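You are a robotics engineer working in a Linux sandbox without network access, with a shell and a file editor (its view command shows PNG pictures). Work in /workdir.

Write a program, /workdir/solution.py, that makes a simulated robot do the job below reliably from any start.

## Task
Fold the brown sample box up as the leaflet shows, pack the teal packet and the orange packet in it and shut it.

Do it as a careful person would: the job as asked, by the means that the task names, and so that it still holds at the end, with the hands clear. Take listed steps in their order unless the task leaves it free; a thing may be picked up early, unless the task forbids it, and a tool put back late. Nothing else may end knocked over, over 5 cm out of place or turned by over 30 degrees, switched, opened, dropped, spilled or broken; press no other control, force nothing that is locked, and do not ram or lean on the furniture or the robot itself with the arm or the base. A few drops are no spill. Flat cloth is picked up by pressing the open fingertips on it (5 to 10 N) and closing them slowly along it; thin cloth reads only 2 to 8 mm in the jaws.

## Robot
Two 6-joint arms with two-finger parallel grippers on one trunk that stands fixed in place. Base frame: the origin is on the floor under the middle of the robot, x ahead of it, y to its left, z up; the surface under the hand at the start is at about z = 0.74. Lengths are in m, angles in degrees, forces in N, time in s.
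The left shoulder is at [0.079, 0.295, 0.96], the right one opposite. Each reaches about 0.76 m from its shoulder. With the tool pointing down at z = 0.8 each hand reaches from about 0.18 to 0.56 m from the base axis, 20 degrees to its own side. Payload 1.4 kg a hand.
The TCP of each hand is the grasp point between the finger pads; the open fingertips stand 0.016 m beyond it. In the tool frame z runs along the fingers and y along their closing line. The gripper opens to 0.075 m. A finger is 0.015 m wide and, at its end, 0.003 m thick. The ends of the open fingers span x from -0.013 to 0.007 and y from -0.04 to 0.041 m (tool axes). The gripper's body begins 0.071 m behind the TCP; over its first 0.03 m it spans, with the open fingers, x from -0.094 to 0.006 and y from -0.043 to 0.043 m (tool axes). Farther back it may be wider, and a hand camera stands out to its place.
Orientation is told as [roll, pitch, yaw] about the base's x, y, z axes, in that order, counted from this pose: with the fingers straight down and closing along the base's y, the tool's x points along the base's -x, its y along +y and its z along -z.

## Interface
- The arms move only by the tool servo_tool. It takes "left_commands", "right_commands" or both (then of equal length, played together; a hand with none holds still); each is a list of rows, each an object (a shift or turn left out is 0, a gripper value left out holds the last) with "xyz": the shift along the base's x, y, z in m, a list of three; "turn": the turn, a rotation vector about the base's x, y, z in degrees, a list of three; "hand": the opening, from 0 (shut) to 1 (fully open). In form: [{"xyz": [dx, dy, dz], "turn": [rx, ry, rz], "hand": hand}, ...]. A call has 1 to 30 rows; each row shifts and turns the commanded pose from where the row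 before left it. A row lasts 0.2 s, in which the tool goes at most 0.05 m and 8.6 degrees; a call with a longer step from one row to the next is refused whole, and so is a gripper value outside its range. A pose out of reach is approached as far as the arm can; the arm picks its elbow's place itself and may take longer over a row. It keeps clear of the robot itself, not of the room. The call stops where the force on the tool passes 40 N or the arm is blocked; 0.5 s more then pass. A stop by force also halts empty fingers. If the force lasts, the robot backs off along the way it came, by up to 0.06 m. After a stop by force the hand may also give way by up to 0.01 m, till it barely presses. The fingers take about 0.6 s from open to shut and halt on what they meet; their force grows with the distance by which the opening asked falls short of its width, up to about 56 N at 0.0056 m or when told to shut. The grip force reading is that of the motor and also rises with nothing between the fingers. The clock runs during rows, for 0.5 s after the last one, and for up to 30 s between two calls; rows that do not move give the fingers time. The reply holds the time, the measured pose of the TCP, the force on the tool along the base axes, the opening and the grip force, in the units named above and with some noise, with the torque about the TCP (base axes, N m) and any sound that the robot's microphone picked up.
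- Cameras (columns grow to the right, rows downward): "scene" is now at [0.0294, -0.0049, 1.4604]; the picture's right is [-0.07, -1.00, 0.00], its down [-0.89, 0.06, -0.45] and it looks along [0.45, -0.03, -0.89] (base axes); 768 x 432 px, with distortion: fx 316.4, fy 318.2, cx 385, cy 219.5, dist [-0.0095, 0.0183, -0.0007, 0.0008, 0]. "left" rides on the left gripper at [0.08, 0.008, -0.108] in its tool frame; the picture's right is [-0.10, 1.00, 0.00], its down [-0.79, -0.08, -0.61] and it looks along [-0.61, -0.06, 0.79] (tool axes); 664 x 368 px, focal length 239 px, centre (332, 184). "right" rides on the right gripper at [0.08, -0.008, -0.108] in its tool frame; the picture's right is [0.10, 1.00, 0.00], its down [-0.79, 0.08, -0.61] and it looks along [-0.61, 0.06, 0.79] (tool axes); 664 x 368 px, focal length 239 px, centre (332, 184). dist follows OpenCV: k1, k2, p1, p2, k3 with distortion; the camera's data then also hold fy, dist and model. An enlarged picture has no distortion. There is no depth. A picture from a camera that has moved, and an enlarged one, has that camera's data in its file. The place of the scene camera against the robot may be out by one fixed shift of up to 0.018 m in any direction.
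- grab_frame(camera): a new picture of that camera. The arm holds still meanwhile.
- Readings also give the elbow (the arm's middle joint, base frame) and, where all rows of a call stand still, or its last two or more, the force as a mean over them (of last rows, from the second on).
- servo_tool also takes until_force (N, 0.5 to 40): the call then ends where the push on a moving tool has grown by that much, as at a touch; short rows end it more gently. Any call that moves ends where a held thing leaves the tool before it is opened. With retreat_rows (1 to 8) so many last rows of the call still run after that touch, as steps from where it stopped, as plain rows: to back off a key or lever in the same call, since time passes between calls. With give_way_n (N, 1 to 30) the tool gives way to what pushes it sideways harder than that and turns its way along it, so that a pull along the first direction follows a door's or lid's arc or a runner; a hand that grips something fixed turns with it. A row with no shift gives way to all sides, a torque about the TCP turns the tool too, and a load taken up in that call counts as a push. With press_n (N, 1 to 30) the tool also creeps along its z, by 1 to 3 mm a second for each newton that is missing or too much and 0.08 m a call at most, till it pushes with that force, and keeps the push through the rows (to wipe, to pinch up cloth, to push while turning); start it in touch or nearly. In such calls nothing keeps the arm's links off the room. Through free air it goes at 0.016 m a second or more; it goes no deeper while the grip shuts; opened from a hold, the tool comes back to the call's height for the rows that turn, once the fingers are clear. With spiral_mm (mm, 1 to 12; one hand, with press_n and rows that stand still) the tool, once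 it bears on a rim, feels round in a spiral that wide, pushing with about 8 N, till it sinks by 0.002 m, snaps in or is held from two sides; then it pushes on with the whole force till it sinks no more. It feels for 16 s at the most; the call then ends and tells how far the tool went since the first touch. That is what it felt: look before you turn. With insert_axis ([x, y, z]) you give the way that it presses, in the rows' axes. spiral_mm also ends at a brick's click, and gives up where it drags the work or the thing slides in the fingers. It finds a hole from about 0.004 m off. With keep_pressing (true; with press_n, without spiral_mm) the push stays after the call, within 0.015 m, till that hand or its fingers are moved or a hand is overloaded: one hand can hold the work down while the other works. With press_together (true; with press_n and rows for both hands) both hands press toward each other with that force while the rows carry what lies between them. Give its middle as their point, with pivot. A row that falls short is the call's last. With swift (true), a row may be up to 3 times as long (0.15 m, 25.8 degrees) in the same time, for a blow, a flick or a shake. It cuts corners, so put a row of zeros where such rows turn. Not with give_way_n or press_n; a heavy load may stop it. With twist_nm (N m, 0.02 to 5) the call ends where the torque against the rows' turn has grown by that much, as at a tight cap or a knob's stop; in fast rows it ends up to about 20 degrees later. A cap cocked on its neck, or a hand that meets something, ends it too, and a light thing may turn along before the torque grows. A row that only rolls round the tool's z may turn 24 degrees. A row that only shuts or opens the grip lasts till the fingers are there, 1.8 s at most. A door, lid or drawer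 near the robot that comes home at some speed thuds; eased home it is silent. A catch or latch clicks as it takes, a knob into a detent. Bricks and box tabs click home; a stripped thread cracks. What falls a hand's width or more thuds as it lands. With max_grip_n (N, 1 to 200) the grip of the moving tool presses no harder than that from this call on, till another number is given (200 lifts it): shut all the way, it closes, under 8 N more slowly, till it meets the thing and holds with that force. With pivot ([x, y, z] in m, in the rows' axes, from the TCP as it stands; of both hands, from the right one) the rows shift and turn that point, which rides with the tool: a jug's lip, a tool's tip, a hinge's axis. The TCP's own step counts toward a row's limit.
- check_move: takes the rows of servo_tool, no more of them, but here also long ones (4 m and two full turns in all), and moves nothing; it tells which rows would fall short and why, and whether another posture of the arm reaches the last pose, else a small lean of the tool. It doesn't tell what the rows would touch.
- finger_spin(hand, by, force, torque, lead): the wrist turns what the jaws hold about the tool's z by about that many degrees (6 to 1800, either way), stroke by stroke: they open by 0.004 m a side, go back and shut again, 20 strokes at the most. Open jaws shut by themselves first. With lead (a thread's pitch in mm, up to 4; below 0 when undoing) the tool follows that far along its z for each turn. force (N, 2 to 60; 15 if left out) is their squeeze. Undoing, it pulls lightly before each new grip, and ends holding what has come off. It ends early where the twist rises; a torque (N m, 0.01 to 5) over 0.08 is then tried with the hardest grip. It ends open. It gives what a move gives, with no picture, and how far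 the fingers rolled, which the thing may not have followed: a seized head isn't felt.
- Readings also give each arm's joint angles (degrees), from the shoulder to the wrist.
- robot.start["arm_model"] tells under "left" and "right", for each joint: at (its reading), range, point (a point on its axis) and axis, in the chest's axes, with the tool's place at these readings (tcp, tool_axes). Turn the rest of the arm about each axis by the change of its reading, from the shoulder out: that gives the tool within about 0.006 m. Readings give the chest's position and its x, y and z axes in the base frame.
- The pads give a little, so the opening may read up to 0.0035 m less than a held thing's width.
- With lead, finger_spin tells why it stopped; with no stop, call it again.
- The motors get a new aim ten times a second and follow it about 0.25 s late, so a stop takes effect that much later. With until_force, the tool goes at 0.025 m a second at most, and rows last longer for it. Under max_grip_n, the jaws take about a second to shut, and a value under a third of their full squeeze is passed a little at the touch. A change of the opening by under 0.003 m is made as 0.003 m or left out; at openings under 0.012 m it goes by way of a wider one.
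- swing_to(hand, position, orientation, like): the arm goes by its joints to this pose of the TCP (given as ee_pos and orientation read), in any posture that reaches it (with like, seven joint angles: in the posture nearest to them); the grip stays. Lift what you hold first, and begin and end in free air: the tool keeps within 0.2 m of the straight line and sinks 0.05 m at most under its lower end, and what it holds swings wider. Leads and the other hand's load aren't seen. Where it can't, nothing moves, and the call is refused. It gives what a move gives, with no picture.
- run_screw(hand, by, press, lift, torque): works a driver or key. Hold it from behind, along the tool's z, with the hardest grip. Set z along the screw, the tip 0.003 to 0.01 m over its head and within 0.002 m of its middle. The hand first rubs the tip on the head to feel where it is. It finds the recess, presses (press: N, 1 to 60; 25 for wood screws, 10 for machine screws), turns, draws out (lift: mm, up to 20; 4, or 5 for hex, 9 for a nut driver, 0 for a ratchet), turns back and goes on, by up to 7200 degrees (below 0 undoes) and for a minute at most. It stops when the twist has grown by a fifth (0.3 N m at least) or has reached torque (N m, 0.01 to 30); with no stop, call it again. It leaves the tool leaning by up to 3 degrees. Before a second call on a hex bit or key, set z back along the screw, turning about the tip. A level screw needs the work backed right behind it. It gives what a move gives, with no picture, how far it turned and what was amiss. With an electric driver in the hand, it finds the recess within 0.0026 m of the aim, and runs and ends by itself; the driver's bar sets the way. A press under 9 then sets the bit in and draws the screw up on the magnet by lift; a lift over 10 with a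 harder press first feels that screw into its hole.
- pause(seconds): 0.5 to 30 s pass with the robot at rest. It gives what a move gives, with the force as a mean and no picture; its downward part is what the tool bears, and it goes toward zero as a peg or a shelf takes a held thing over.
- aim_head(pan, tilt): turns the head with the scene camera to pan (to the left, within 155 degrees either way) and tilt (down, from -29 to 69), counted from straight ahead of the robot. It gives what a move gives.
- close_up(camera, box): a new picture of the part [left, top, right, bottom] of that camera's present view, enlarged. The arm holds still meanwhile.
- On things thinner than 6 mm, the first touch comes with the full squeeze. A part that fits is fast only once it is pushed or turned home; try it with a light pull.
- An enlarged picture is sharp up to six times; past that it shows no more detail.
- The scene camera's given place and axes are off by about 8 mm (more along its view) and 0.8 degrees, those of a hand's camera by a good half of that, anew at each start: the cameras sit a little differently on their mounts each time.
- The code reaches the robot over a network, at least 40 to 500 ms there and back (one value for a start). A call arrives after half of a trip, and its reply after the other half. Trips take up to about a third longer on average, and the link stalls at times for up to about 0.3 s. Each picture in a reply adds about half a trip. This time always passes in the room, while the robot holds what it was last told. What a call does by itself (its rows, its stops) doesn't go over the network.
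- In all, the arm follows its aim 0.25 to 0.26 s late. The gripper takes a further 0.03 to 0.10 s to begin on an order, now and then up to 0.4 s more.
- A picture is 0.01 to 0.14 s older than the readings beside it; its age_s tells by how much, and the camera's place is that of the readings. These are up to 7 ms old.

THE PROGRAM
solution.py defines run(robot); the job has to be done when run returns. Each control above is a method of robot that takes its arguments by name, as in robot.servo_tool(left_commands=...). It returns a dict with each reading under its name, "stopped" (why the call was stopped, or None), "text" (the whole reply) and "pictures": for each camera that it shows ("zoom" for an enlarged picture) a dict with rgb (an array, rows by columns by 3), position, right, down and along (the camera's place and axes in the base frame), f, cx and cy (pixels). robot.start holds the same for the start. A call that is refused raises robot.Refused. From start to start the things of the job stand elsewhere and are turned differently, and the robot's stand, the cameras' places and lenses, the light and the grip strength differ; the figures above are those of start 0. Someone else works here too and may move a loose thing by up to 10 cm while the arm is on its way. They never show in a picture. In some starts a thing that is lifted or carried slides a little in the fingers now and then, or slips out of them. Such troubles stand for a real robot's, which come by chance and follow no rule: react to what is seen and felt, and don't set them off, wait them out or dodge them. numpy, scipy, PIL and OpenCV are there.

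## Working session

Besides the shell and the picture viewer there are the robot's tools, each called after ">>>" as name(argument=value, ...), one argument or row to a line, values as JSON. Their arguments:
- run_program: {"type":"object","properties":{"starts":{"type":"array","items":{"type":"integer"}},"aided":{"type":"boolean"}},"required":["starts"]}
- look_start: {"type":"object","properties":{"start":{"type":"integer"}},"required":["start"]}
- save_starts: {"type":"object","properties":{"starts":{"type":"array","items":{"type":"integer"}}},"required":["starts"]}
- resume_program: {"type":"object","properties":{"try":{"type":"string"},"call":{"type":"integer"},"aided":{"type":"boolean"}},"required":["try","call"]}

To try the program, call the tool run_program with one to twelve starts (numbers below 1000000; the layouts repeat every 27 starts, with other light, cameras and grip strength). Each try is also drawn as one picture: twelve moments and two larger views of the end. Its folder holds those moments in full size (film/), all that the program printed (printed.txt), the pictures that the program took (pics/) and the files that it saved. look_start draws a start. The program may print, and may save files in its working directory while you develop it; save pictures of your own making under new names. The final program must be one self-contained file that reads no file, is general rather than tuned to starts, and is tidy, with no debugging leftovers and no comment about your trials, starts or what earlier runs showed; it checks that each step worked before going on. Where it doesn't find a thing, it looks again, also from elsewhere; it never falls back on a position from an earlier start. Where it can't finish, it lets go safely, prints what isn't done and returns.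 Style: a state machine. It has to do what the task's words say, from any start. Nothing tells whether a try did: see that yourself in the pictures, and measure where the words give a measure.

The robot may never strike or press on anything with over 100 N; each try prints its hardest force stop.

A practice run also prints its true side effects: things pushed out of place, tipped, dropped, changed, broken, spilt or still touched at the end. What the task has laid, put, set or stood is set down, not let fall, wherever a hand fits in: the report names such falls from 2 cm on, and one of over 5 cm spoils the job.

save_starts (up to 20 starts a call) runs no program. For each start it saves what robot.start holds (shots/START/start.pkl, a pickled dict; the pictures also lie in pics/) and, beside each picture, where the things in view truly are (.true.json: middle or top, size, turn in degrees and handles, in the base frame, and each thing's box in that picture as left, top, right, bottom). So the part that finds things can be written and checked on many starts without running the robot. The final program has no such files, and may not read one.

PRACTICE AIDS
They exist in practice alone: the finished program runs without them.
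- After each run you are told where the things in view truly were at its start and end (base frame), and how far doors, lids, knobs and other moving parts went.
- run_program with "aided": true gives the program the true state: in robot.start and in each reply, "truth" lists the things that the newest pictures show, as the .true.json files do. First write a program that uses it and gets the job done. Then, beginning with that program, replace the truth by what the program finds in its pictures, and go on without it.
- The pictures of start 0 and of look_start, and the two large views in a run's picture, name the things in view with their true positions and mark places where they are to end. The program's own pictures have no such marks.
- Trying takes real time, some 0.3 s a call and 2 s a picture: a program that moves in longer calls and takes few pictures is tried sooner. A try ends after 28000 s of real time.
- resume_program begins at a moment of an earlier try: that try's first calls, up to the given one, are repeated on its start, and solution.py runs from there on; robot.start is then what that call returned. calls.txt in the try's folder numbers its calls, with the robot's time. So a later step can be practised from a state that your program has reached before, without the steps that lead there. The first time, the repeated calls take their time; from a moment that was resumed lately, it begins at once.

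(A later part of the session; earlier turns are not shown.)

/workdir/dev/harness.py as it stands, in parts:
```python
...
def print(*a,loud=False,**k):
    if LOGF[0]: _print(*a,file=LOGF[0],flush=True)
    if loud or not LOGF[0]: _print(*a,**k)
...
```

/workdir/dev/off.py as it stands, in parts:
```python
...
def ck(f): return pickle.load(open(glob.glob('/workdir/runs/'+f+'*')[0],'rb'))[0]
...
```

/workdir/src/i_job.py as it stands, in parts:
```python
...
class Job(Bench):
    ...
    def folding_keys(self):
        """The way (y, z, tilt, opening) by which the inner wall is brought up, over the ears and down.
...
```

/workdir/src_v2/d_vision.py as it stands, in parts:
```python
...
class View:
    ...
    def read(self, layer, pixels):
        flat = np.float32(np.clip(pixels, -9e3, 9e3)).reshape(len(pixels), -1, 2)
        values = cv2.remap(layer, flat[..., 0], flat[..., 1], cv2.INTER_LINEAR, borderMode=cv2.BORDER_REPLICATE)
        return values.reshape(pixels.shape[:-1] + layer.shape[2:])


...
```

```bash
cd /workdir; cat dev/harness.py dev/x.py dev/build.py dev/ed.py dev/off.py; ls runs | tail -30
```

```text
# ======================= dev harness
import pickle, sys, types, base64, zlib, traceback, io, time
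Arm.drift=np.zeros(6);Arm.mishaps=[]
_print=print;LOGF=[None]
def print(*a,loud=False,**k):
    if LOGF[0]: _print(*a,file=LOGF[0],flush=True)
    if loud or not LOGF[0]: _print(*a,**k)
np.set_printoptions(precision=3, suppress=True, linewidth=220)
TN={'side+':'right side','side-':'left side','front ear+':'right front ear','front ear-':'left front ear','back ear+':'right back ear','back ear-':'left back ear','front':'front wall','top':'wall top','inner':'inner wall','back':'back wall','lid':'lid','flap':'lid flap','wing+':'right lid wing','wing-':'left lid wing'}
SHORT={n:''.join(w[0] for w in n.rstrip('+-').split())+(n[-1] if n[-1] in '+-' else '') for n in HINGES};SHORT['flap']='fl'
_m=types.ModuleType('sol');sys.modules['sol']=_m
for _k,_v in list(globals().items()):
    if isinstance(_v,type) and _v.__module__==Pose.__module__ and _k!='Pose': _v.__module__='sol';setattr(_m,_k,_v)
Pose.__module__='sol';_m.Pose=Pose
def _getstate(v): return {k:x for k,x in v.__dict__.items() if k not in('tint','card','layers')}
def _setstate(v,d):
    v.__dict__.update(d)
    pic={'rgb':v.rgb,'right':v.R[:,0],'down':v.R[:,1],'along':v.R[:,2],'position':v.position,'f':v.f[0],'fy':v.f[1],'cx':v.middle[0]+.5,'cy':v.middle[1]+.5}
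    w=View(pic,v.grey);v.tint,v.card,v.layers=w.tint,w.card,w.layers
View.__getstate__=_getstate;View.__setstate__=_setstate
class Spy:
    def __init__(s,robot,n=0,truth=None):
        s.robot,s.n,s.truth,s.start,s.Refused=robot,n,truth or {},robot.start,robot.Refused;s.fresh=set();s.last=robot.start;s.see(robot.start)
    def see(s,r):
        if 'truth' in r: s.fresh=set()
        for o in r.get('truth',[]): k=o['name'].replace('brown sample box ','');s.truth[k]=o;s.fresh.add(k)
    def __getattr__(s,name):
        def f(**a):
            r=getattr(s.robot,name)(**a);s.n+=1;s.see(r)
            if 'left_ee_pos' in r: s.last=r
            extra=[l for l in r['text'].split('\n') if any(w in l.lower() for w in('sound','click','thud','reach','short','stop','heard')) and 'stops so far' not in l]
            if r['stopped'] or extra: print('   !!',s.n,name,[e.replace('hand out of reach, approached as far as the arm can','OOR')[:150 if 'reach' in e else 70] for e in extra] or r['stopped'])
            return r
        return f
def true_carton(spy,guess):
    T=spy.truth
    if 'brown sample box' not in T: return guess
    ang={n:T[t]['now'] if t in T else guess.angles[n] for n,t in TN.items()}
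    b=T['brown sample box'];A=[np.zeros(3)];B=[np.array(b['centre'])];a=[];bb=[]
    for n in('side+','side-','front','back'):
        if TN[n] in spy.fresh:
            o=T[TN[n]];A.append(PANELS[n].pivot);B.append(np.array(o['pivot']));a.append(PANELS[n].axis*.08);bb.append(np.array(o['axis'])*.08)
    if len(A)<3: return Carton.lying(*b['centre'][:2],b['yaw'],ang)
    A,B=np.array(A),np.array(B)
    R=Rotation.align_vectors(np.vstack([B-B.mean(0),bb]),np.vstack([A-A.mean(0),a]))[0].as_matrix()
    p=B.mean(0)-R@A.mean(0)
    if b['tilt']<.7 and p[2]<.7425: return Carton.lying(*p[:2],heading(R[:,0]),ang)
    return Carton(Pose(p,R),ang)
def tell(c): return f"({c.pose.p[0]*1e3:.0f},{c.pose.p[1]*1e3:.0f}) yaw {c.yaw:.1f} "+(f'tilt {c.tilt:.0f} ' if c.tilt>.5 else '')+' '.join(f'{SHORT[n]}={a:.0f}' for n,a in c.angles.items() if abs(a)>1.5 and not(c.angles['inner']>93 and n[0] in 'sfti' and n!='flap' or c.angles['back']>25 and 'ear' in n))
JOB=[None]
def T(): return tell(true_carton(JOB[0].rig.robot,JOB[0].carton)) if JOB[0].rig.robot.truth else ''
def say(*a): print(f' [{JOB[0].rig.robot.n}]',*a)
def after(cls,name,f):
    old=getattr(cls,name)
    def new(self,*a,**k):
        r=old(self,*a,**k);f(self,r,*a,**k);return r
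    new.__name__=name;setattr(cls,name,new)
_take=Bench.take
def take(s,r,*a,**k): say('pinch',r.arm.name,r.name,r.choice);return _take(s,r,*a,**k)
Bench.take=take
_carry=Bench.carry
def carry(s,goal,*a): say('carry to',goal.pose.p[:2],round(goal.yaw));_carry(s,goal,*a)
Bench.carry=carry
after(Rig,'wait',lambda s,r,t:t>1 and say('held',t,T()))
after(Rig,'squeeze',lambda s,r,arm,o,f:say('squeezed',o,arm.width,s.robot.last[arm.name+'_grip_force'],[round(true_carton(s.robot,JOB[0].carton).angles[n],1) for n in('front','top','inner')]))
after(Rig,'insist',lambda s,r,arm,p,*a,**k:say('insist',((arm.pose.p-p[-1].p)@JOB[0].carton.pose.R/MM).round(),'lead',round(np.linalg.norm(arm.goal.p-p[-1].p)/MM),T()))
def _cal_done(c):
    v=c.state*c.DOUBT
    print('  cal',len(c.sightings),'L',v[:6].round(1),(v[6:9]*1e3).round(1),'R',v[12:18].round(1),(v[18:21]*1e3).round(1),'head',(v[24:27]*1e3).round(1),'miss',np.linalg.norm(c.misfit(c.state)[33:].reshape(-1,6),axis=1).round(1))
CAL=[None]
after(Job,'calibrate',lambda s,r:(_cal_done(CAL[0]),say('blank',tell(s.carton),'| T',T()),pickle.dump((CAL[0].sightings,CAL[0].state,true_carton(s.rig.robot,s.carton)),open('cal.pkl','wb'))))
def hands(job):
    for a in job.rig.arms:
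        print('    ',a.name[0],'err',((a.pose.p-a.goal.p)*1e3).round(1),np.degrees(twist_of(a.pose.R@a.goal.R.T)).round(1),'w',a.width,'F',job.rig.robot.last[a.name+'_contact_force'])
def diff(c,t,names=()):
    d=(c.pose.p-t.pose.p)*1e3
    return f'{d[0]:.1f} {d[1]:.1f} {wrap(c.yaw-t.yaw):.1f}'+(f' TILT {c.tilt:.0f}/{t.tilt:.0f}' if abs(c.tilt-t.tilt)>2 else '')+''.join(f' {SHORT[n]}={c.angles[n]:.0f}/{t.angles[n]:.0f}' for n in HINGES if n in names or abs(c.angles[n]-t.angles[n])>3.5)
_measure=Job.measure
def measure(job,views,doubt):
    spy=job.rig.robot;t=true_carton(spy,job.carton);e=job.carton
    pickle.dump((views,e,(doubt,),{'locked':job.locked,'held':[bool(h) for h in job.held.values()]},t,set(spy.fresh)),open(f'obs_{spy.n:04d}.pkl','wb'))
    fit=_measure(job,views,doubt);d=fit.carton.pose.apart(e.pose)
    tips=' '.join(v.arm.name[0]+str(((v.arm.chain(v.joints+v.arm.errors+q)[3].p-v.arm.chain(v.joints+v.arm.errors)[3].p)*1e3).round().astype(int)).replace(' ',',') for v,q in zip(views[1:],fit.drifts[1:]) if np.abs(q).max()>.05)
    if spy.truth: print(f' [{spy.n}] look m={fit.match:.2f}/{fit.count:.0f} moved {d[0]*1e3:.0f},{d[1]:.0f} err',diff(fit.carton,t,[n for n in doubt if doubt[n]>3]),tips)
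    else: print(f' [{spy.n}] look m={fit.match:.2f}/{fit.count:.0f} moved {d[0]*1e3:.0f},{d[1]:.0f}',tell(fit.carton),tips)
    return fit
Job.measure=measure
_cal=Calibration.__init__
def cal_init(s,rig,carton):
    _cal(s,rig,carton);CAL[0]=s
Calibration.__init__=cal_init
TRUE0=[None]
def save(job,label):
    spy=job.rig.robot;job.rig.robot=None;ov=job.overview
    if ov is not None:
        job.overview=types.SimpleNamespace(**{k:getattr(ov,k) for k in('camera','position','R','f','middle','size')})
    pickle.dump((job,label,spy.n,spy.truth),open(f'ck_{spy.n:04d}_{label}.pkl','wb'));job.rig.robot=spy;job.overview=ov
    print(f"=== {spy.n} t={spy.last['time_s']:.0f} real={time.time()-T0:.0f} {label}",T())
def load(robot):
    job,label,n,truth=pickle.loads(zlib.decompress(base64.b64decode(min(RESUME,key=lambda r:abs(r[0]-robot.start['time_s']))[1])));job.rig.robot=Spy(robot,n,truth)
    ov=View.__new__(View);ov.__dict__.update(job.overview.__dict__);job.overview=ov
    fresh=Job(robot)
    if 'laid' not in job.__dict__: job.laid=set(job.packed)
    for a in job.rig.arms: a.mishaps=list(a.mishaps)
    for k,v in fresh.__dict__.items(): job.__dict__.setdefault(k,v)
    for k,v in fresh.rig.__dict__.items(): job.rig.__dict__.setdefault(k,v)
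    return job,label
T0=time.time()
def run(robot):
    LOGF[0]=open('log.txt','w')
    if RESUME and robot.start['time_s']>0: job,label=load(robot);state=getattr(job,GOTO or label)
    else: job=Job(Spy(robot));state=job.survey
    JOB[0]=job;trail=[];troubles=0
    try:
        while state:
            name=state.__name__
            def spied():
                try: return state()
                except (Trouble,ValueError) as e:
                    print(f'TROUBLE [{job.rig.robot.n}] {name}:',str(e)[:150],[f.name for f in traceback.extract_tb(sys.exc_info()[2])][2:],loud=True);hands(job);raise
            spied.__name__=name
            state=job.step(spied)
            if name!='decide': trail.append(name)
            if state!=job.decide: save(job,state.__name__ if state else 'end')
            troubles+=state==job.recover
            if state and state.__name__==STOP or troubles>MAXT: break
    except Exception:
        e=sys.exc_info();print('CRASH',repr(e[1])[:200],[f'{f.name}:{f.lineno}' for f in traceback.extract_tb(e[2])][1:],loud=True);hands(job)
    t=job.rig.robot.truth
    if t: print('TRUE',[t[TN[n]]['now'] for n in('front','top','inner','back','lid','flap')],[(job.carton.pose.inverse()(t[c+' packet']['centre'])/MM).round().tolist() for c in COLOURS],loud=True)
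    print('END',job.rig.robot.n,f'real={time.time()-T0:.0f}',' '.join(f'{k}x{n}' if n>1 else k for k,n in[(k,len(list(g))) for k,g in itertools.groupby(trail)]),'|',tell(job.carton),'gape',round(job.carton.gape,1),loud=True)
_settle=Rig.settle
def settle(rig,arm,within=1.0*MM):
    HIST.clear();_settle(rig,arm,within);d,a=arm.pose.apart(arm.goal)
    if d>within+2.5*MM or len(HIST)>5:
        print(f'   ?? settle {arm.name} left {d*1e3:.1f}mm {a:.1f}deg',(arm.joints-arm.wanted).round(1),'elbow',arm.wanted[2].round())
        for h in HIST: print('      hist',*h)
HIST=[]
_ll=Arm.learn_lag
def learn_lag(arm):
    HIST.append((round(arm.pose.apart(arm.goal)[0]*1e3,1),'err',(arm.joints-arm.wanted).round(1)[1:4],'lag',(arm.solve(arm.aim,True)-arm.joints).round(1)[1:4],'way',arm.way.round(1)[1:4]));_ll(arm)
Arm.learn_lag=learn_lag
Rig.settle=settle

def local(job,c): 
    t=job.rig.robot.truth
    if not t: return ''
    o=t[c+' packet'];k=true_carton(job.rig.robot,job.carton)
    return f"{c} at {(k.pose.inverse()(o['centre'])/MM).round()} yaw {wrap(2*(o['yaw']-k.yaw))/2:.0f} tilt {o['tilt']}"
after(Job,'lift',lambda s,r,c,arm,g:say('lifted',arm.name,arm.width,s.rig.robot.last[arm.name+'_grip_force']))
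after(Job,'set_down',lambda s,r,c,put:say('set down',local(s,c),'seen',s.packed.get(c),'grip',[i for i,R in enumerate(PACKET_GRIPS) if R is put.R]))
DATA=[]
def rec(rig,r,*a,**k):
    last=rig.robot.last
    for arm in rig.arms: DATA.append((rig.robot.n,arm.name,arm.solve(arm.aim,True),arm.joints.copy(),last[arm.name+'_contact_force'],last[arm.name+'_ft_torque']))
    pickle.dump(DATA,open('data.pkl','wb'))
after(Rig,'play',rec)
def tr(rig,r,paths,*a,**k):
    job=JOB[0]
    if job.unsure.get('inner'):
      for arm in paths:
        c=true_carton(rig.robot,job.carton);f=lambda p:(job.carton.pose.inverse()(p([0,0,TIP]))/MM).round()
        say(arm.name[0],f(arm.pose),f(arm.goal),[round(c.angles[n]) for n in ('side+','front','top','inner')],np.round(np.array(rig.robot.last[arm.name+'_contact_force'])@c.pose.R),round(c.tilt))
after(Rig,'drive',tr)
#!/usr/bin/env python3
"""build.py [final] [truth] [ck=FILE] [goto=STATE] [stop=STATE] [x=EXTRA.py]"""
import sys,glob,base64,zlib
a=dict((x.split('=')+[True])[:2] for x in sys.argv[1:])
s=''.join(open(f).read() for f in sorted(glob.glob('/workdir/src/*.py')))
if 'final' not in a:
    r=[]
    for c in a['ck'].split(',') if 'ck' in a else []:
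        d,n=c.split('/');d=glob.glob(f'/workdir/runs/{d}*')[0];f=glob.glob(f'{d}/ck_{int(n):04d}*')[-1]
        t=[float(l.split()[1]) for l in open(d+'/calls.txt') if l.split()[0]==n][0];print(f,t)
        r.append((t,base64.b64encode(zlib.compress(open(f,'rb').read())).decode()))
    s+=f"\nMAXT={a.get('maxt',3)}\nRESUME={r!r}\nGOTO={a.get('goto')!r}\nSTOP={a.get('stop')!r}\n"+open('/workdir/dev/harness.py').read()
    if 'x' in a: s+='\n'+open(a['x']).read()
compile(s,'solution.py','exec');open('/workdir/solution.py','w').write(s)
def sub(p,*pairs):
    p='/workdir/src/'+p if '/' not in p else p
    s=open(p).read()
    for a,b in zip(pairs[::2],pairs[1::2]):
        assert s.count(a)==1,(p,s.count(a),a)
        s=s.replace(a,b)
    open(p,'w').write(s)
"""offline: whole program + harness, with checkpoints"""
import glob,pickle,sys,json,time
for f in sorted(glob.glob('/workdir/src/*.py')): exec(compile(open(f).read(),f,'exec'))
MAXT=3;RESUME=GOTO=STOP=None
exec(compile(open('/workdir/dev/harness.py').read(),'harness','exec'))
st0=pickle.load(open('/workdir/shots/0/start.pkl','rb'));L,Rt=Arm('left',st0),Arm('right',st0)
def ck(f): return pickle.load(open(glob.glob('/workdir/runs/'+f+'*')[0],'rb'))[0]
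def obs(f): return pickle.load(open(glob.glob('/workdir/runs/'+f+'*')[0],'rb'))
def draw(carton,view,col=(0,255,0),im=None,k=1):
    if im is None: im=cv2.resize(view.rgb[...,::-1].copy(),None,fx=k,fy=k)
    o=Outline(carton,view)
    for p,n,t,a,b,fr in zip(o.pixels,o.normal,o.tangent,o.inner,o.outer,o.free):
        for d in {a,b}:
            q=(p+n*d+.5)*k-.5
            cv2.line(im,tuple(np.int32((q-t*1.5)*16)),tuple(np.int32((q+t*1.5)*16)),col if fr else (255,255,0),1,cv2.LINE_AA,4)
    return im
def mont(ims,cols,f='/workdir/pics/m.png',size=None):
    size=size or ims[0].shape[1::-1]
    ims=[cv2.resize(i,size,interpolation=cv2.INTER_AREA) for i in ims];ims+=[np.zeros_like(ims[0])]*(-len(ims)%cols)
    cv2.imwrite(f,np.vstack([np.hstack(ims[k:k+cols]) for k in range(0,len(ims),cols)]))
def posed(arm,pose,w=PINCHED):
    a=Arm(arm.name,st0);a.joints=a.wanted=a.joints_for(pose);a.pose=pose;a.width=a.opening=w;return a
def bodies(arm,pose,w=PINCHED): return np.vstack(arm.bodies(arm.joints_for(pose),w))
def fmt(r): return '   --    ' if r[0] is None else f'{r[1]:5.2f} '+str(r[0].choice).replace(' ','')
def cyl(x,y,r=.028,h=.055): return np.array([[x+r*np.cos(a),y+r*np.sin(a),TABLE+z] for a in np.arange(0,6.28,.5) for z in(.01,.03,h)])
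def fix(views):
    for v in views:
        v.play=np.zeros((6,6))
        if v.arm:
            a=v.arm;a.__dict__.setdefault('drift',np.zeros(6));a.joints=v.joints;a.pose=a.pose_of(a.joints);v.play=a.play_of(v.position)
    return views
073_start3
073_start4
073_start5
073_start7
074_start27
074_start33
074_start35
074_start36
074_start37
074_start38
074_start39
074_start40
074_start42
074_start47
074_start50
074_start53
075_start0
076_start16
076_start17
076_start18
076_start19
076_start21
076_start22
076_start24
076_start25
076_start54
076_start62
076_start66
076_start69
077_start22
```

```bash
cd /workdir; cat runs/077_start22/log.txt | head -120; grep -n "lock_front" -A32 runs/076_start22/log.txt | head -120
```

```text
 [383] carry to [ 0.46  -0.059] -135
 [383] pinch right side+ (23, 0, 0, 1)
 [389] look m=0.47/403 moved 0,0 err 3.2 1.2 0.2 be+=93/89 s-=89/84 fe-=96/92 r[-1,,1,-2]
 [400] look m=0.42/405 moved 4,0 err 3.1 1.6 0.1 s+=89/85 be+=93/89 s-=89/84 fe-=96/92 r[,2,-1,-1]
 [406] look m=0.37/505 moved 0,0 err 3.5 1.8 -0.0 s+=89/85 be+=93/89 s-=89/84 fe-=96/92 l[,3,-3,-2] r[0,1,0]
 [414] l [   0. -182.   70.] [  -0. -181.   70.] [85, 49, 1, 0] [-0.  1.  2.] 0
 [415] l [   0. -181.   31.] [  -0. -180.   30.] [85, 49, 1, 0] [-1.  1.  2.] 0
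 [416] l [   0. -183.   28.] [  -0. -179.   29.] [85, 49, 1, 0] [ 1. -5.  1.] 0
 [417] l [  -2. -161.   53.] [  -1. -163.   51.] [85, 49, 1, 0] [ 1. -7. -1.] 0
 [418] l [   2. -172.   47.] [   1. -171.   47.] [85, 49, 1, 0] [-4.  8. -2.] 0
 [419] l [  -1. -163.   53.] [  -1. -165.   50.] [85, 49, 1, 0] [ 1. -5. -0.] 0
 [420] l [  -0. -169.   48.] [  -0. -170.   47.] [85, 49, 1, 0] [-3.  8. -2.] 0
 [421] l [  -1. -150.   65.] [  -0. -150.   64.] [85, 52, 1, 0] [ 2. -8.  1.] 0
 [422] l [   0. -129.   78.] [   1. -128.   76.] [85, 64, 1, 1] [  2. -10.   1.] 0
 [423] l [   0. -104.   84.] [   1. -103.   79.] [85, 79, 3, 2] [ 2. -9.  1.] 0
 [424] l [  0. -82.  84.] [  0. -79.  81.] [85, 90, 4, 3] [  2. -14.  -0.] 0
 [425] l [  0. -75.  84.] [  0. -66.  78.] [85, 91, 8, 6] [  1. -10.   1.] 0
 [426] l [  0. -71.  83.] [  0. -60.  76.] [85, 91, 11, 9] [  2. -13.   1.] 0
 [427] l [  0. -63.  79.] [ -0. -50.  68.] [85, 91, 23, 12] [  1. -13.   2.] 0
 [428] l [  0. -51.  67.] [ -0. -42.  57.] [85, 91, 50, 12] [-1.  2.  3.] 0
 [429] l [  0. -47.  56.] [ -0. -43.  49.] [85, 91, 67, 16] [-3. 10.  4.] 0
 [430] l [  0. -47.  56.] [ -1. -45.  43.] [85, 91, 67, 14] [-3.  8.  4.] 0
 [431] l [  0. -47.  53.] [ -1. -48.  35.] [85, 91, 68, 18] [-3.  9.  5.] 0
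 [432] l [ -0. -47.  47.] [ -1. -51.  20.] [87, 91, 72, 25] [-2.  7.  7.] 0
 [433] l [ -0. -45.  36.] [ -1. -55.  10.] [89, 91, 88, 28] [-2.  7.  3.] 0
 [434] l [ -1. -44.  28.] [ -1. -59.  15.] [90, 90, 97, 28] [-2.  9.  1.] 0
 [435] l [ -0. -49.  33.] [  0. -64.  26.] [90, 88, 96, 25] [-0.  5. -1.] 0
 [436] l [  0. -49.  31.] [  1. -64.  21.] [90, 88, 97, 26] [-2.  5.  4.] 0
 [436] insist [0. 0. 4.] lead 15 (461,-62) yaw -135.4 s+=90 fe+=90 be+=89 s-=90 fe-=91 be-=86 f=88 t=97 i=26
 [438] l [  0. -44.  33.] [ -0. -47.  22.] [90, 88, 97, 28] [  2. -10.   3.] 0
 [439] l [  0. -44.  30.] [  0. -47.  10.] [90, 89, 98, 30] [-2.  4.  7.] 0
 [440] l [  1. -43.  24.] [  0. -47.  -0.] [90, 89, 98, 38] [-1. -1.  7.] 0
 [440] insist [1. 3. 2.] lead 22 (461,-62) yaw -135.4 s+=90 fe+=90 be+=89 s-=90 fe-=90 be-=86 f=89 t=98 i=38
 [442] l [  1. -48.  19.] [ -0. -49.  14.] [90, 90, 98, 56] [-0. -0.  1.] 0
 [442] insist [1. 1. 5.] lead 0 (461,-62) yaw -135.4 s+=90 fe+=90 be+=89 s-=90 fe-=90 be-=86 f=90 t=98 i=56
 [443] l [  2. -47.  19.] [  0. -49.  14.] [90, 90, 97, 56] [-3.  6. -0.] 0
 [446] squeezed 0.0095 0.0101 6.6 [89.8, 70.6, 107.1]
 [447] l [  2. -53.  17.] [  0. -49.   6.] [88, 90, 70, 108] [-1.  0.  6.] 0
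 [449] squeezed 0.0 0.0088 31.2 [90.5, 69.4, 110.6]
 [450] r [41. 93. 39.] [41. 95. 42.] [88, 90, 69, 111] [ 1. -1. -5.] 0
 [452] r [ 58. -59.  61.] [ 55. -58.  63.] [88, 90, 69, 111] [0. 1. 5.] 0
 [455] look m=0.55/292 moved 3,1 err 3.4 0.2 0.4 be-=90/86 t=82/69 i=98/111 l[0,3,4] r[0,1,0]
 [456] r [ 56. -58.  66.] [ 55. -58.  63.] [88, 90, 69, 111] [-1. -0. -5.] 0
 [458] r [ 44. -57.  51.] [ 55. -58.  37.] [88, 90, 69, 111] [ 1. -1.  4.] 0
 [460] squeezed 0.013 0.0127 0.0 [89.8, 69.8, 108.5]
 [462] squeezed 0.0095 0.0097 0.9 [89.8, 74.1, 106.0]
 [464] squeezed 0.0 0.0088 29.3 [90.5, 73.9, 106.3]
 [465] r [ 57. -59.  60.] [ 55. -58.  63.] [89, 90, 74, 106] [ 1.  0. -6.] 0
 [467] r [ 36. -57.  50.] [ 55. -58.  27.] [89, 90, 74, 106] [ 4. -0.  8.] 0
   !! 468 servo_tool ['heard: click, click']
 [469] squeezed 0.013 0.0128 0.1 [89.5, 80.4, 98.6]
 [470] r [ 68. -57.  82.] [ 69. -57.  80.] [89, 90, 80, 99] [-6.  0. -6.] 0
 [472] l [-25. -57.  60.] [-27. -61.  64.] [89, 90, 80, 99] [ 0. -0. -3.] 0
 [475] look m=0.53/389 moved 0,0 err 3.7 0.7 0.3 be-=90/86 l[,0,-5,-5] r[0,1,0]
=== 475 t=1021 real=1116 raise_back (461,-64) yaw -134.5 be+=89 be-=86
TRUE [89.5, 80.4, 98.6, -0.0, -0.0, 0.3] [[-84.0, -307.0, 7.0], [-164.0, -187.0, 8.0]]
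END 475 real=1116 lock_front | (465,-63) yaw -134.2 be+=90 be-=90 gape 180.0
82:=== 383 t=849 real=1029 lock_front (460,-93) yaw -149.3 s+=85 fe+=89 be+=89 s-=84 fe-=92 be-=86 f=49
83- [383] carry to [ 0.46  -0.059] -135
84- [383] pinch right side+ (23, 0, 0, 1)
85- [389] look m=0.48/403 moved 0,0 err 3.2 1.3 0.2 be+=93/89 s-=89/84 fe-=96/92 r[,0,,1,-2]
86- [399] look m=0.43/408 moved 2,1 err 3.2 1.3 0.3 s+=89/85 be+=93/89 s-=89/84 fe-=96/92 r[,1,-1,,0]
87- [405] look m=0.37/505 moved 0,0 err 3.5 1.5 0.1 s+=89/85 be+=93/89 s-=89/84 fe-=96/92 l[,3,-3,-1] r[-1,,2,,0]
88- [438] insist [1. 3. 3.] lead 21 (453,-55) yaw -133.0 tilt 2 s+=86 fe+=89 be+=89 s-=86 fe-=89 be-=86 f=84 t=61 i=60 b=2
89- [440] insist [ 2. -1.  4.] lead 0 (453,-55) yaw -132.9 tilt 2 s+=86 fe+=89 be+=89 s-=86 fe-=89 be-=86 f=86 t=40 i=91 b=2
90- [442] insist [ 2. -4.  1.] lead 0 (453,-55) yaw -132.9 be+=89 be-=86
91-   !! 443 servo_tool ['stopped in row 1 (left hand): the held thing left the tool; the comman']
92- [446] squeezed 0.0095 0.01 3.9 [90.5, 60.9, 118.5]
93- [449] squeezed 0.0 0.0092 27.4 [90.5, 60.4, 119.1]
94- [455] look m=0.54/271 moved 6,2 err 3.5 0.2 0.5 be-=90/86 t=82/60 i=98/120 l[0,3,3] r[1,0,0]
95- [460] squeezed 0.013 0.0115 1.2 [90.1, 60.5, 115.6]
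96- [462] squeezed 0.0095 0.0091 3.2 [90.5, 61.8, 117.8]
97- [464] squeezed 0.0 0.0085 28.8 [90.4, 61.7, 117.9]
98- [469] squeezed 0.013 0.0127 1.1 [89.9, 62.1, 112.5]
99- [471] squeezed 0.0095 0.0097 1.7 [90.3, 62.8, 116.0]
100- [473] squeezed 0.0 0.0086 28.2 [90.4, 63.0, 116.6]
101- [478] squeezed 0.013 0.0127 1.1 [90.4, 62.8, 111.9]
102- [480] squeezed 0.0095 0.0092 2.5 [90.3, 64.2, 115.5]
103- [482] squeezed 0.0 0.0086 28.8 [90.3, 64.3, 115.5]
104:TROUBLE [482] lock_front: the tabs did not click home ['press_tabs']
105-     l err [-0.2 -2.6  4.6] [-1.  -0.5  0.4] w 0.0086 F [4.3, -2.6, -0.3]
106-     r err [20.3 13.7 30. ] [ 4.6 -6.1 -0.2] w 0.0 F [-3.4, -2.1, 10.2]
107:lock_front: the tabs did not click home
108-=== 482 t=1041 real=1356 recover (462,-67) yaw -134.3 be+=89 be-=86
109- [497] look m=0.54/714 moved 0,0 err 3.4 1.0 0.1 f=52/53 t=56/36 i=54/72 l[1,1,0] r[,1,-1,,0]
110:=== 497 t=1079 real=1399 lock_front (463,-67) yaw -134.6 s+=85 fe+=88 be+=89 s-=85 fe-=88 be-=86 f=53 t=36 i=72
111- [502] look m=0.49/489 moved 0,0 err 3.0 1.0 0.2 t=56/36 i=54/72 l[,2,,2,-2] r[-1,,0,,1]
112-   ?? settle right left 0.6mm 0.1deg [ 0.  -0.2  0.4 -0.2 -0.1 -0.1] elbow 48.0
113-      hist 3.4 err [ 0.4 -0.2 -0.5] lag [ 0.3  0.6 -0.2] way [ 1.  -0.2 -1. ]
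114-      hist 4.5 err [-0.3  1.1 -0.2] lag [-1.4 -0.3  1.1] way [-1.  1.  1.]
115-      hist 3.0 err [-0.1  0.6  0. ] lag [ 0.4 -0.4  1.1] way [ 1. -1.  1.]
116-      hist 3.0 err [-0.1  0.5  0.1] lag [ 0.5 -0.9  0.8] way [ 1.  -1.   0.8]
117-      hist 6.1 err [ 0.1 -0.6 -0.6] lag [ 0.3 -0.3  0.4] way [ 0.8 -1.  -1. ]
118-      hist 4.1 err [-0.  -0.6  0.8] lag [0.2 0.3 0.3] way [0.6 1.  1. ]
119- [525] insist [0. 0. 2.] lead 10 (463,-67) yaw -134.6 tilt 4 s+=85 fe+=89 be+=89 s-=85 fe-=89 be-=86 f=84 t=36 i=72 b=3
120- [530] insist [ 1. -8.  4.] lead 4 (463,-67) yaw -134.5 tilt 5 s+=85 fe+=88 be+=89 s-=85 fe-=88 be-=86 f=62 t=23 i=80 b=4
121- [532] insist [  2. -10.   1.] lead 0 (463,-67) yaw -134.6 s+=85 fe+=88 be+=89 s-=85 fe-=88 be-=86 f=68 t=22 i=80
122- [534] insist [  2. -14.   5.] lead 0 (463,-67) yaw -134.6 s+=85 fe+=88 be+=89 s-=85 fe-=88 be-=86 f=61 t=30 i=82
123- [537] squeezed 0.0095 0.0463 30.8 [60.5, 28.5, 83.3]
124- [540] squeezed 0.0095 0.0463 30.8 [61.3, 27.4, 83.3]
125- [543] squeezed 0.0095 0.0462 30.6 [62.7, 24.3, 83.3]
126- [546] squeezed 0.0 0.046 29.5 [55.9, 32.1, 84.2]
127:TROUBLE [546] lock_front: the inner wall did not fold down ['pinch_walls']
128-     l err [-14.6   9.8   9.7] [ 2.1  3.6 -0.9] w 0.046 F [2.0, 0.0, 5.1]
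129-     r err [ 1.   0.2 23.5] [ 0.  -0.1  0.1] w 0.0 F [-0.8, -1.2, 9.3]
130:lock_front: the inner wall did not fold down
131-=== 546 t=1157 real=1510 recover (463,-67) yaw -134.5 s+=86 fe+=88 be+=88 s-=86 fe-=88 be-=86 f=56 t=32 i=84
132- [560] look m=0.53/741 moved 0,0 err 3.4 0.7 0.2 f=51/53 t=51/32 i=55/72 l[0,2,0] r[0,0,1]
133:=== 560 t=1187 real=1554 lock_front (468,-70) yaw -134.5 s+=85 fe+=87 be+=88 s-=85 fe-=86 be-=86 f=53 t=32 i=72
134- [566] look m=0.47/414 moved 0,0 err 3.2 0.8 0.2 t=51/32 i=55/72 l[,0,,1,-1] r[-2,-1,,0]
135- [578] insist [0. 3. 3.] lead 11 (477,-72) yaw -133.0 tilt 3 s+=85 fe+=88 be+=88 s-=84 fe-=87 be-=86 f=76 t=32 i=72 b=2
136-   !! 583 servo_tool ['stopped in row 3 (left hand): the held thing left the tool; the comman']
137- [584] insist [-1.  7. -6.] lead 36 (479,-72) yaw -132.9 s+=89 fe+=88 be+=88 s-=89 fe-=88 be-=86 f=74 t=36 i=87
138- [586] insist [-2.  7.  4.] lead 0 (480,-72) yaw -132.9 tilt 3 be+=88 be-=86 b=2
139- [589] insist [-2.  8.  4.] lead 11 (479,-72) yaw -132.9 be+=88 be-=86
140- [592] squeezed 0.0095 0.0416 28.7 [79.0, 5.7, 118.6]
141- [595] squeezed 0.0095 0.0416 28.7 [78.6, 5.0, 118.8]
142- [598] squeezed 0.0095 0.0416 29.0 [78.4, 4.7, 118.9]
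143- [601] squeezed 0.0 0.0415 28.3 [79.4, 4.6, 119.8]
144:TROUBLE [601] lock_front: the inner wall did not fold down ['pinch_walls']
145-     l err [ 7.1 -4.7 12.4] [-1.2 -1.9 -0.2] w 0.0415 F [-4.2, 4.5, 4.7]
146-     r err [12.   4.2 23.1] [ 1.1 -2.4 -0. ] w 0.0 F [4.0, 0.6, 6.9]
147:lock_front: the inner wall did not fold down
148-=== 601 t=1267 real=1687 recover (479,-72) yaw -132.9 be+=88 be-=86
149- [615] look m=0.54/818 moved 0,0 err 4.0 0.9 0.0 f=50/52 t=42/16 i=48/72 l[0,1,0] r[1,0,2]
150:=== 615 t=1298 real=1725 lock_front (482,-75) yaw -133.0 s+=85 fe+=89 be+=88 s-=85 fe-=89 be-=86 f=52 t=16 i=72
151- [615] carry to [ 0.46  -0.059] -120
152- [615] pinch right side+ (23, 0, 0, 1)
153- [619] look m=0.52/620 moved 0,0 err 4.1 0.8 0.2 t=42/16 i=48/72 l[0,0,0] r[1,0,1]
154- [635] look m=0.54/595 moved 4,0 err 3.5 1.0 0.1 t=42/16 i=48/72 l[,0,,1,-1] r[,0,,1,-1]
155- [641] look m=0.50/470 moved 0,0 err 3.0 0.9 0.3 t=42/16 i=48/72 l[,1,,2,-2] r[-2,,1,,0]
156- [661] insist [-0. -0.  0.] lead 11 (490,-73) yaw -118.2 s+=85 fe+=89 be+=88 s-=85 fe-=89 be-=86 f=46 t=18 i=71
157- [665] insist [ 3.  3. -2.] lead 12 (492,-74) yaw -118.1 s+=85 fe+=89 be+=88 s-=85 fe-=92 be-=86 f=42 t=22 i=71
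158- [667] insist [ 2. -5.  1.] lead 0 (493,-73) yaw -118.2 s+=85 fe+=89 be+=88 s-=85 fe-=89 be-=86 f=40 t=19 i=66
159- [669] insist [ 1. -8.  4.] lead 0 (493,-74) yaw -118.1 s+=85 fe+=89 be+=88 s-=85 fe-=89 be-=86 f=33 t=19 i=64
160- [673] squeezed 0.0095 0.0106 6.7 [42.2, 39.5, 22.6]
161- [676] squeezed 0.0 0.0082 27.9 [42.5, 50.6, 8.3]
162- [682] look m=0.42/312 moved 49,0 err 4.5 0.8 -0.0 s+=90/85 s-=90/85 be-=90/85 f=90/45 t=82/46 i=98/-3 l[,5,,0,-4] r[,5,-2,,0]
163:TROUBLE [682] lock_front: the carton has moved ['press_tabs', 'confirm']
164-     l err [ 0.5 -4.2 22. ] [-3.1 -0.2 -0.7] w 0.0065 F [0.1, 2.1, 7.3]
165-     r err [14.3 -6.8  5.1] [-1.  -2.8 -2.4] w 0.0 F [1.9, -5.1, 2.9]
166:lock_front: the carton has moved
167-=== 682 t=1425 real=1913 recover (500,-83) yaw -120.2 s+=85 fe+=89 be+=88 s-=85 fe-=89 be-=85 f=45 t=46 i=-3
168- [696] look m=0.41/718 moved 1,0 err 4.2 1.0 0.2 f=91/34 t=85/23 i=100/25 l[,1,,1,-2] r[0,0,2]
169:=== 696 t=1456 real=1948 lock_front (498,-85) yaw -120.7 s+=85 fe+=89 be+=88 s-=85 fe-=89 be-=85 f=34 t=23 i=25
170- [696] carry to [ 0.46  -0.099] -120
171- [696] pinch right side+ (23, 0, 0, 1)
172- [700] look m=0.37/539 moved 2,0 err 5.5 1.8 -0.0 s-=90/85 be-=90/85 f=90/34 t=82/23 i=98/25 l[0,1,0] r[0,1,0]
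173- [713] look m=0.38/515 moved 10,0 err 5.4 1.5 -0.1 s+=90/85 s-=90/84 be-=90/85 f=90/34 t=82/23 i=98/25 l[,1,,0,-2] r[,0,,2,-1]
174- [718] look m=0.44/391 moved 1,0 err 4.6 0.5 -0.1 s+=90/85 s-=90/84 be-=90/85 f=90/34 t=82/23 i=98/25 l[-2,-1,-3] r[,0,-2,,0]
175- [734] insist [ 0. -1. -2.] lead 2 (466,-92) yaw -120.2 s+=85 fe+=89 be+=88 s-=84 fe-=89 be-=85 f=33 t=20 i=24
176- [736] insist [ 0. -1.  2.] lead 0 (466,-92) yaw -120.2 s+=85 fe+=89 be+=88 s-=84 fe-=94 be-=85 f=33 t=20 i=24
177- [738] insist [ 1. -1.  3.] lead 0 (466,-92) yaw -120.2 s+=85 fe+=89 be+=88 s-=84 fe-=94 be-=85 f=33 t=20 i=24
178- [740] insist [ 1. -4.  1.] lead 0 (466,-92) yaw -120.2 s+=85 fe+=89 be+=88 s-=84 fe-=94 be-=85 f=33 t=20 i=24
179- [743] squeezed 0.0095 0.0086 0.1 [33.2, 19.5, 24.5]
180- [746] squeezed 0.0 0.0023 33.2 [33.3, 19.5, 24.5]
181:TROUBLE [746] lock_front: the inner wall did not fold down ['pinch_walls']
182-     l err [-6.3  3.8 -0.4] [ 0.6  0.5 -0.7] w 0.0023 F [-3.6, 3.4, 2.5]
183-     r err [ 3.9  1.1 26. ] [ 0.1 -0.9 -0.3] w 0.0 F [-3.2, -2.2, 9.8]
184:lock_front: the inner wall did not fold down
185-=== 746 t=1543 real=2059 recover (468,-92) yaw -120.2 s+=85 fe+=89 be+=88 s-=85 fe-=90 be-=85 f=33 t=20 i=24
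186- [760] look m=0.48/828 moved 1,0 err 3.7 1.0 0.2 f=29/33 t=25/20 i=25/24 l[,0,,2,-1] r[1,0,1]
187-=== 760 t=1572 real=2099 raise_front (463,-89) yaw -120.5 s+=85 fe+=89 be+=88 s-=85 fe-=90 be-=85 f=33 t=20 i=24
188- [760] pinch right side+ (23, 0, 15, 1)
189- [764] look m=0.50/716 moved 0,0 err 3.9 1.1 0.2 s+=89/85 f=29/33 t=25/20 l[0,0,0] r[,2,-1,,0]
190- [770] held 10 (414,-52) yaw -117.4 tilt 89 s+=90 fe+=90 be+=88 s-=84 fe-=90 be-=85 f=89 t=20 i=24
191- [776] look m=0.52/696 moved 3,0 err 4.1 0.8 0.3 f=47/49 t=25/20 l[,0,,2,-1] r[-1,,1,-1]
192:=== 776 t=1611 real=2161 lock_front (465,-87) yaw -120.7 s+=85 fe+=89 be+=88 s-=84 fe-=90 be-=85 f=49 t=20 i=24
193- [781] look m=0.47/458 moved 0,0 err 3.7 0.8 0.3 t=25/20 l[,3,,1,-3] r[-1,,0,,1]
194- [806] insist [0. 1. 1.] lead 5 (465,-87) yaw -120.7 s+=85 fe+=89 be+=88 s-=85 fe-=89 be-=85 f=87 t=49 i=81
195- [809] insist [ 3. -0.  3.] lead 8 (465,-87) yaw -120.7 s+=85 fe+=91 be+=88 s-=85 fe-=91 be-=85 f=89 t=48 i=91
196- [812] insist [ 4. -1.  3.] lead 12 (465,-87) yaw -120.7 be+=88 be-=85
197-   !! 814 servo_tool ['stopped in row 2 (left hand): the held thing left the tool; the comman']
198- [816] squeezed 0.0095 0.0102 5.7 [90.5, 56.1, 120.4]
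199- [819] squeezed 0.0 0.0086 37.8 [90.6, 58.6, 120.8]
200- [825] look m=0.52/295 moved 7,0 err 3.9 0.6 0.3 be-=90/85 t=82/59 i=98/120 l[0,1,1] r[,1,-1,,0]
201- [831] squeezed 0.013 0.0128 1.4 [90.0, 56.8, 116.1]
```

```bash
cd /workdir; cat > /tmp/k.py <<'E'
exec(open('/workdir/dev/off.py').read())
job=ck('076_start22/ck_0383')
for k in job.folding_keys(): print(np.round(k,1))
job=ck('076_start22/ck_0497');print(job.carton.angles)
for k in job.folding_keys(): print(np.round(k,1))
E
python3 /tmp/k.py
```

```text
[-180.8   70.2    0.    46. ]
[-180.8   30.2    0.    46. ]
[-180.8   30.2    0.    46. ]
[-167.1   49.8    0.    46. ]
[-149.2   65.5    0.    46. ]
[-128.    76.4    0.    46. ]
[-104.9   81.9    0.    46. ]
[-79.9  85.2   0.   46. ]
[-69.1  81.8   0.   46. ]
[-60.8  76.1   0.   46. ]
[-54.4  68.3   0.   46. ]
[-50.2  59.1   0.   46. ]
[-48.7  49.1   0.   46. ]
[-49.8  39.1   0.   46. ]
[-50  27   0  46]
[-47  22   0  32]
[-49  14   0  26]
{'side+': np.float64(85.9241240225541), 'front ear+': np.float64(89.68826198653234), 'back ear+': np.float64(88.62243813390452), 'side-': np.float64(85.15785908787264), 'front ear-': np.float64(89.22819052869549), 'back ear-': np.float64(85.56055765379924), 'front': np.float64(51.74754200386797), 'top': np.float64(55.514556603462836), 'inner': np.float64(54.06481405307985), 'back': np.float64(-1.6440208759212279e-09), 'lid': np.float64(-9.306477527057588e-10), 'flap': np.float64(-3.948663162072715e-11), 'wing+': np.float64(-1.542891193950033e-10), 'wing-': np.float64(-1.307305268625182e-10)}
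[-68.3  77.5  35.   66. ]
[-68.3  37.5  35.   66. ]
[-60.2  47.7  35.   66. ]
[-49.2  54.6  35.   66. ]
[-36.5  57.4  35.   66. ]
[-32.9  50.9  22.   66. ]
[-31.   44.2  10.   66. ]
[-50  27   0  46]
[-47  22   0  32]
[-49  14   0  26]
```

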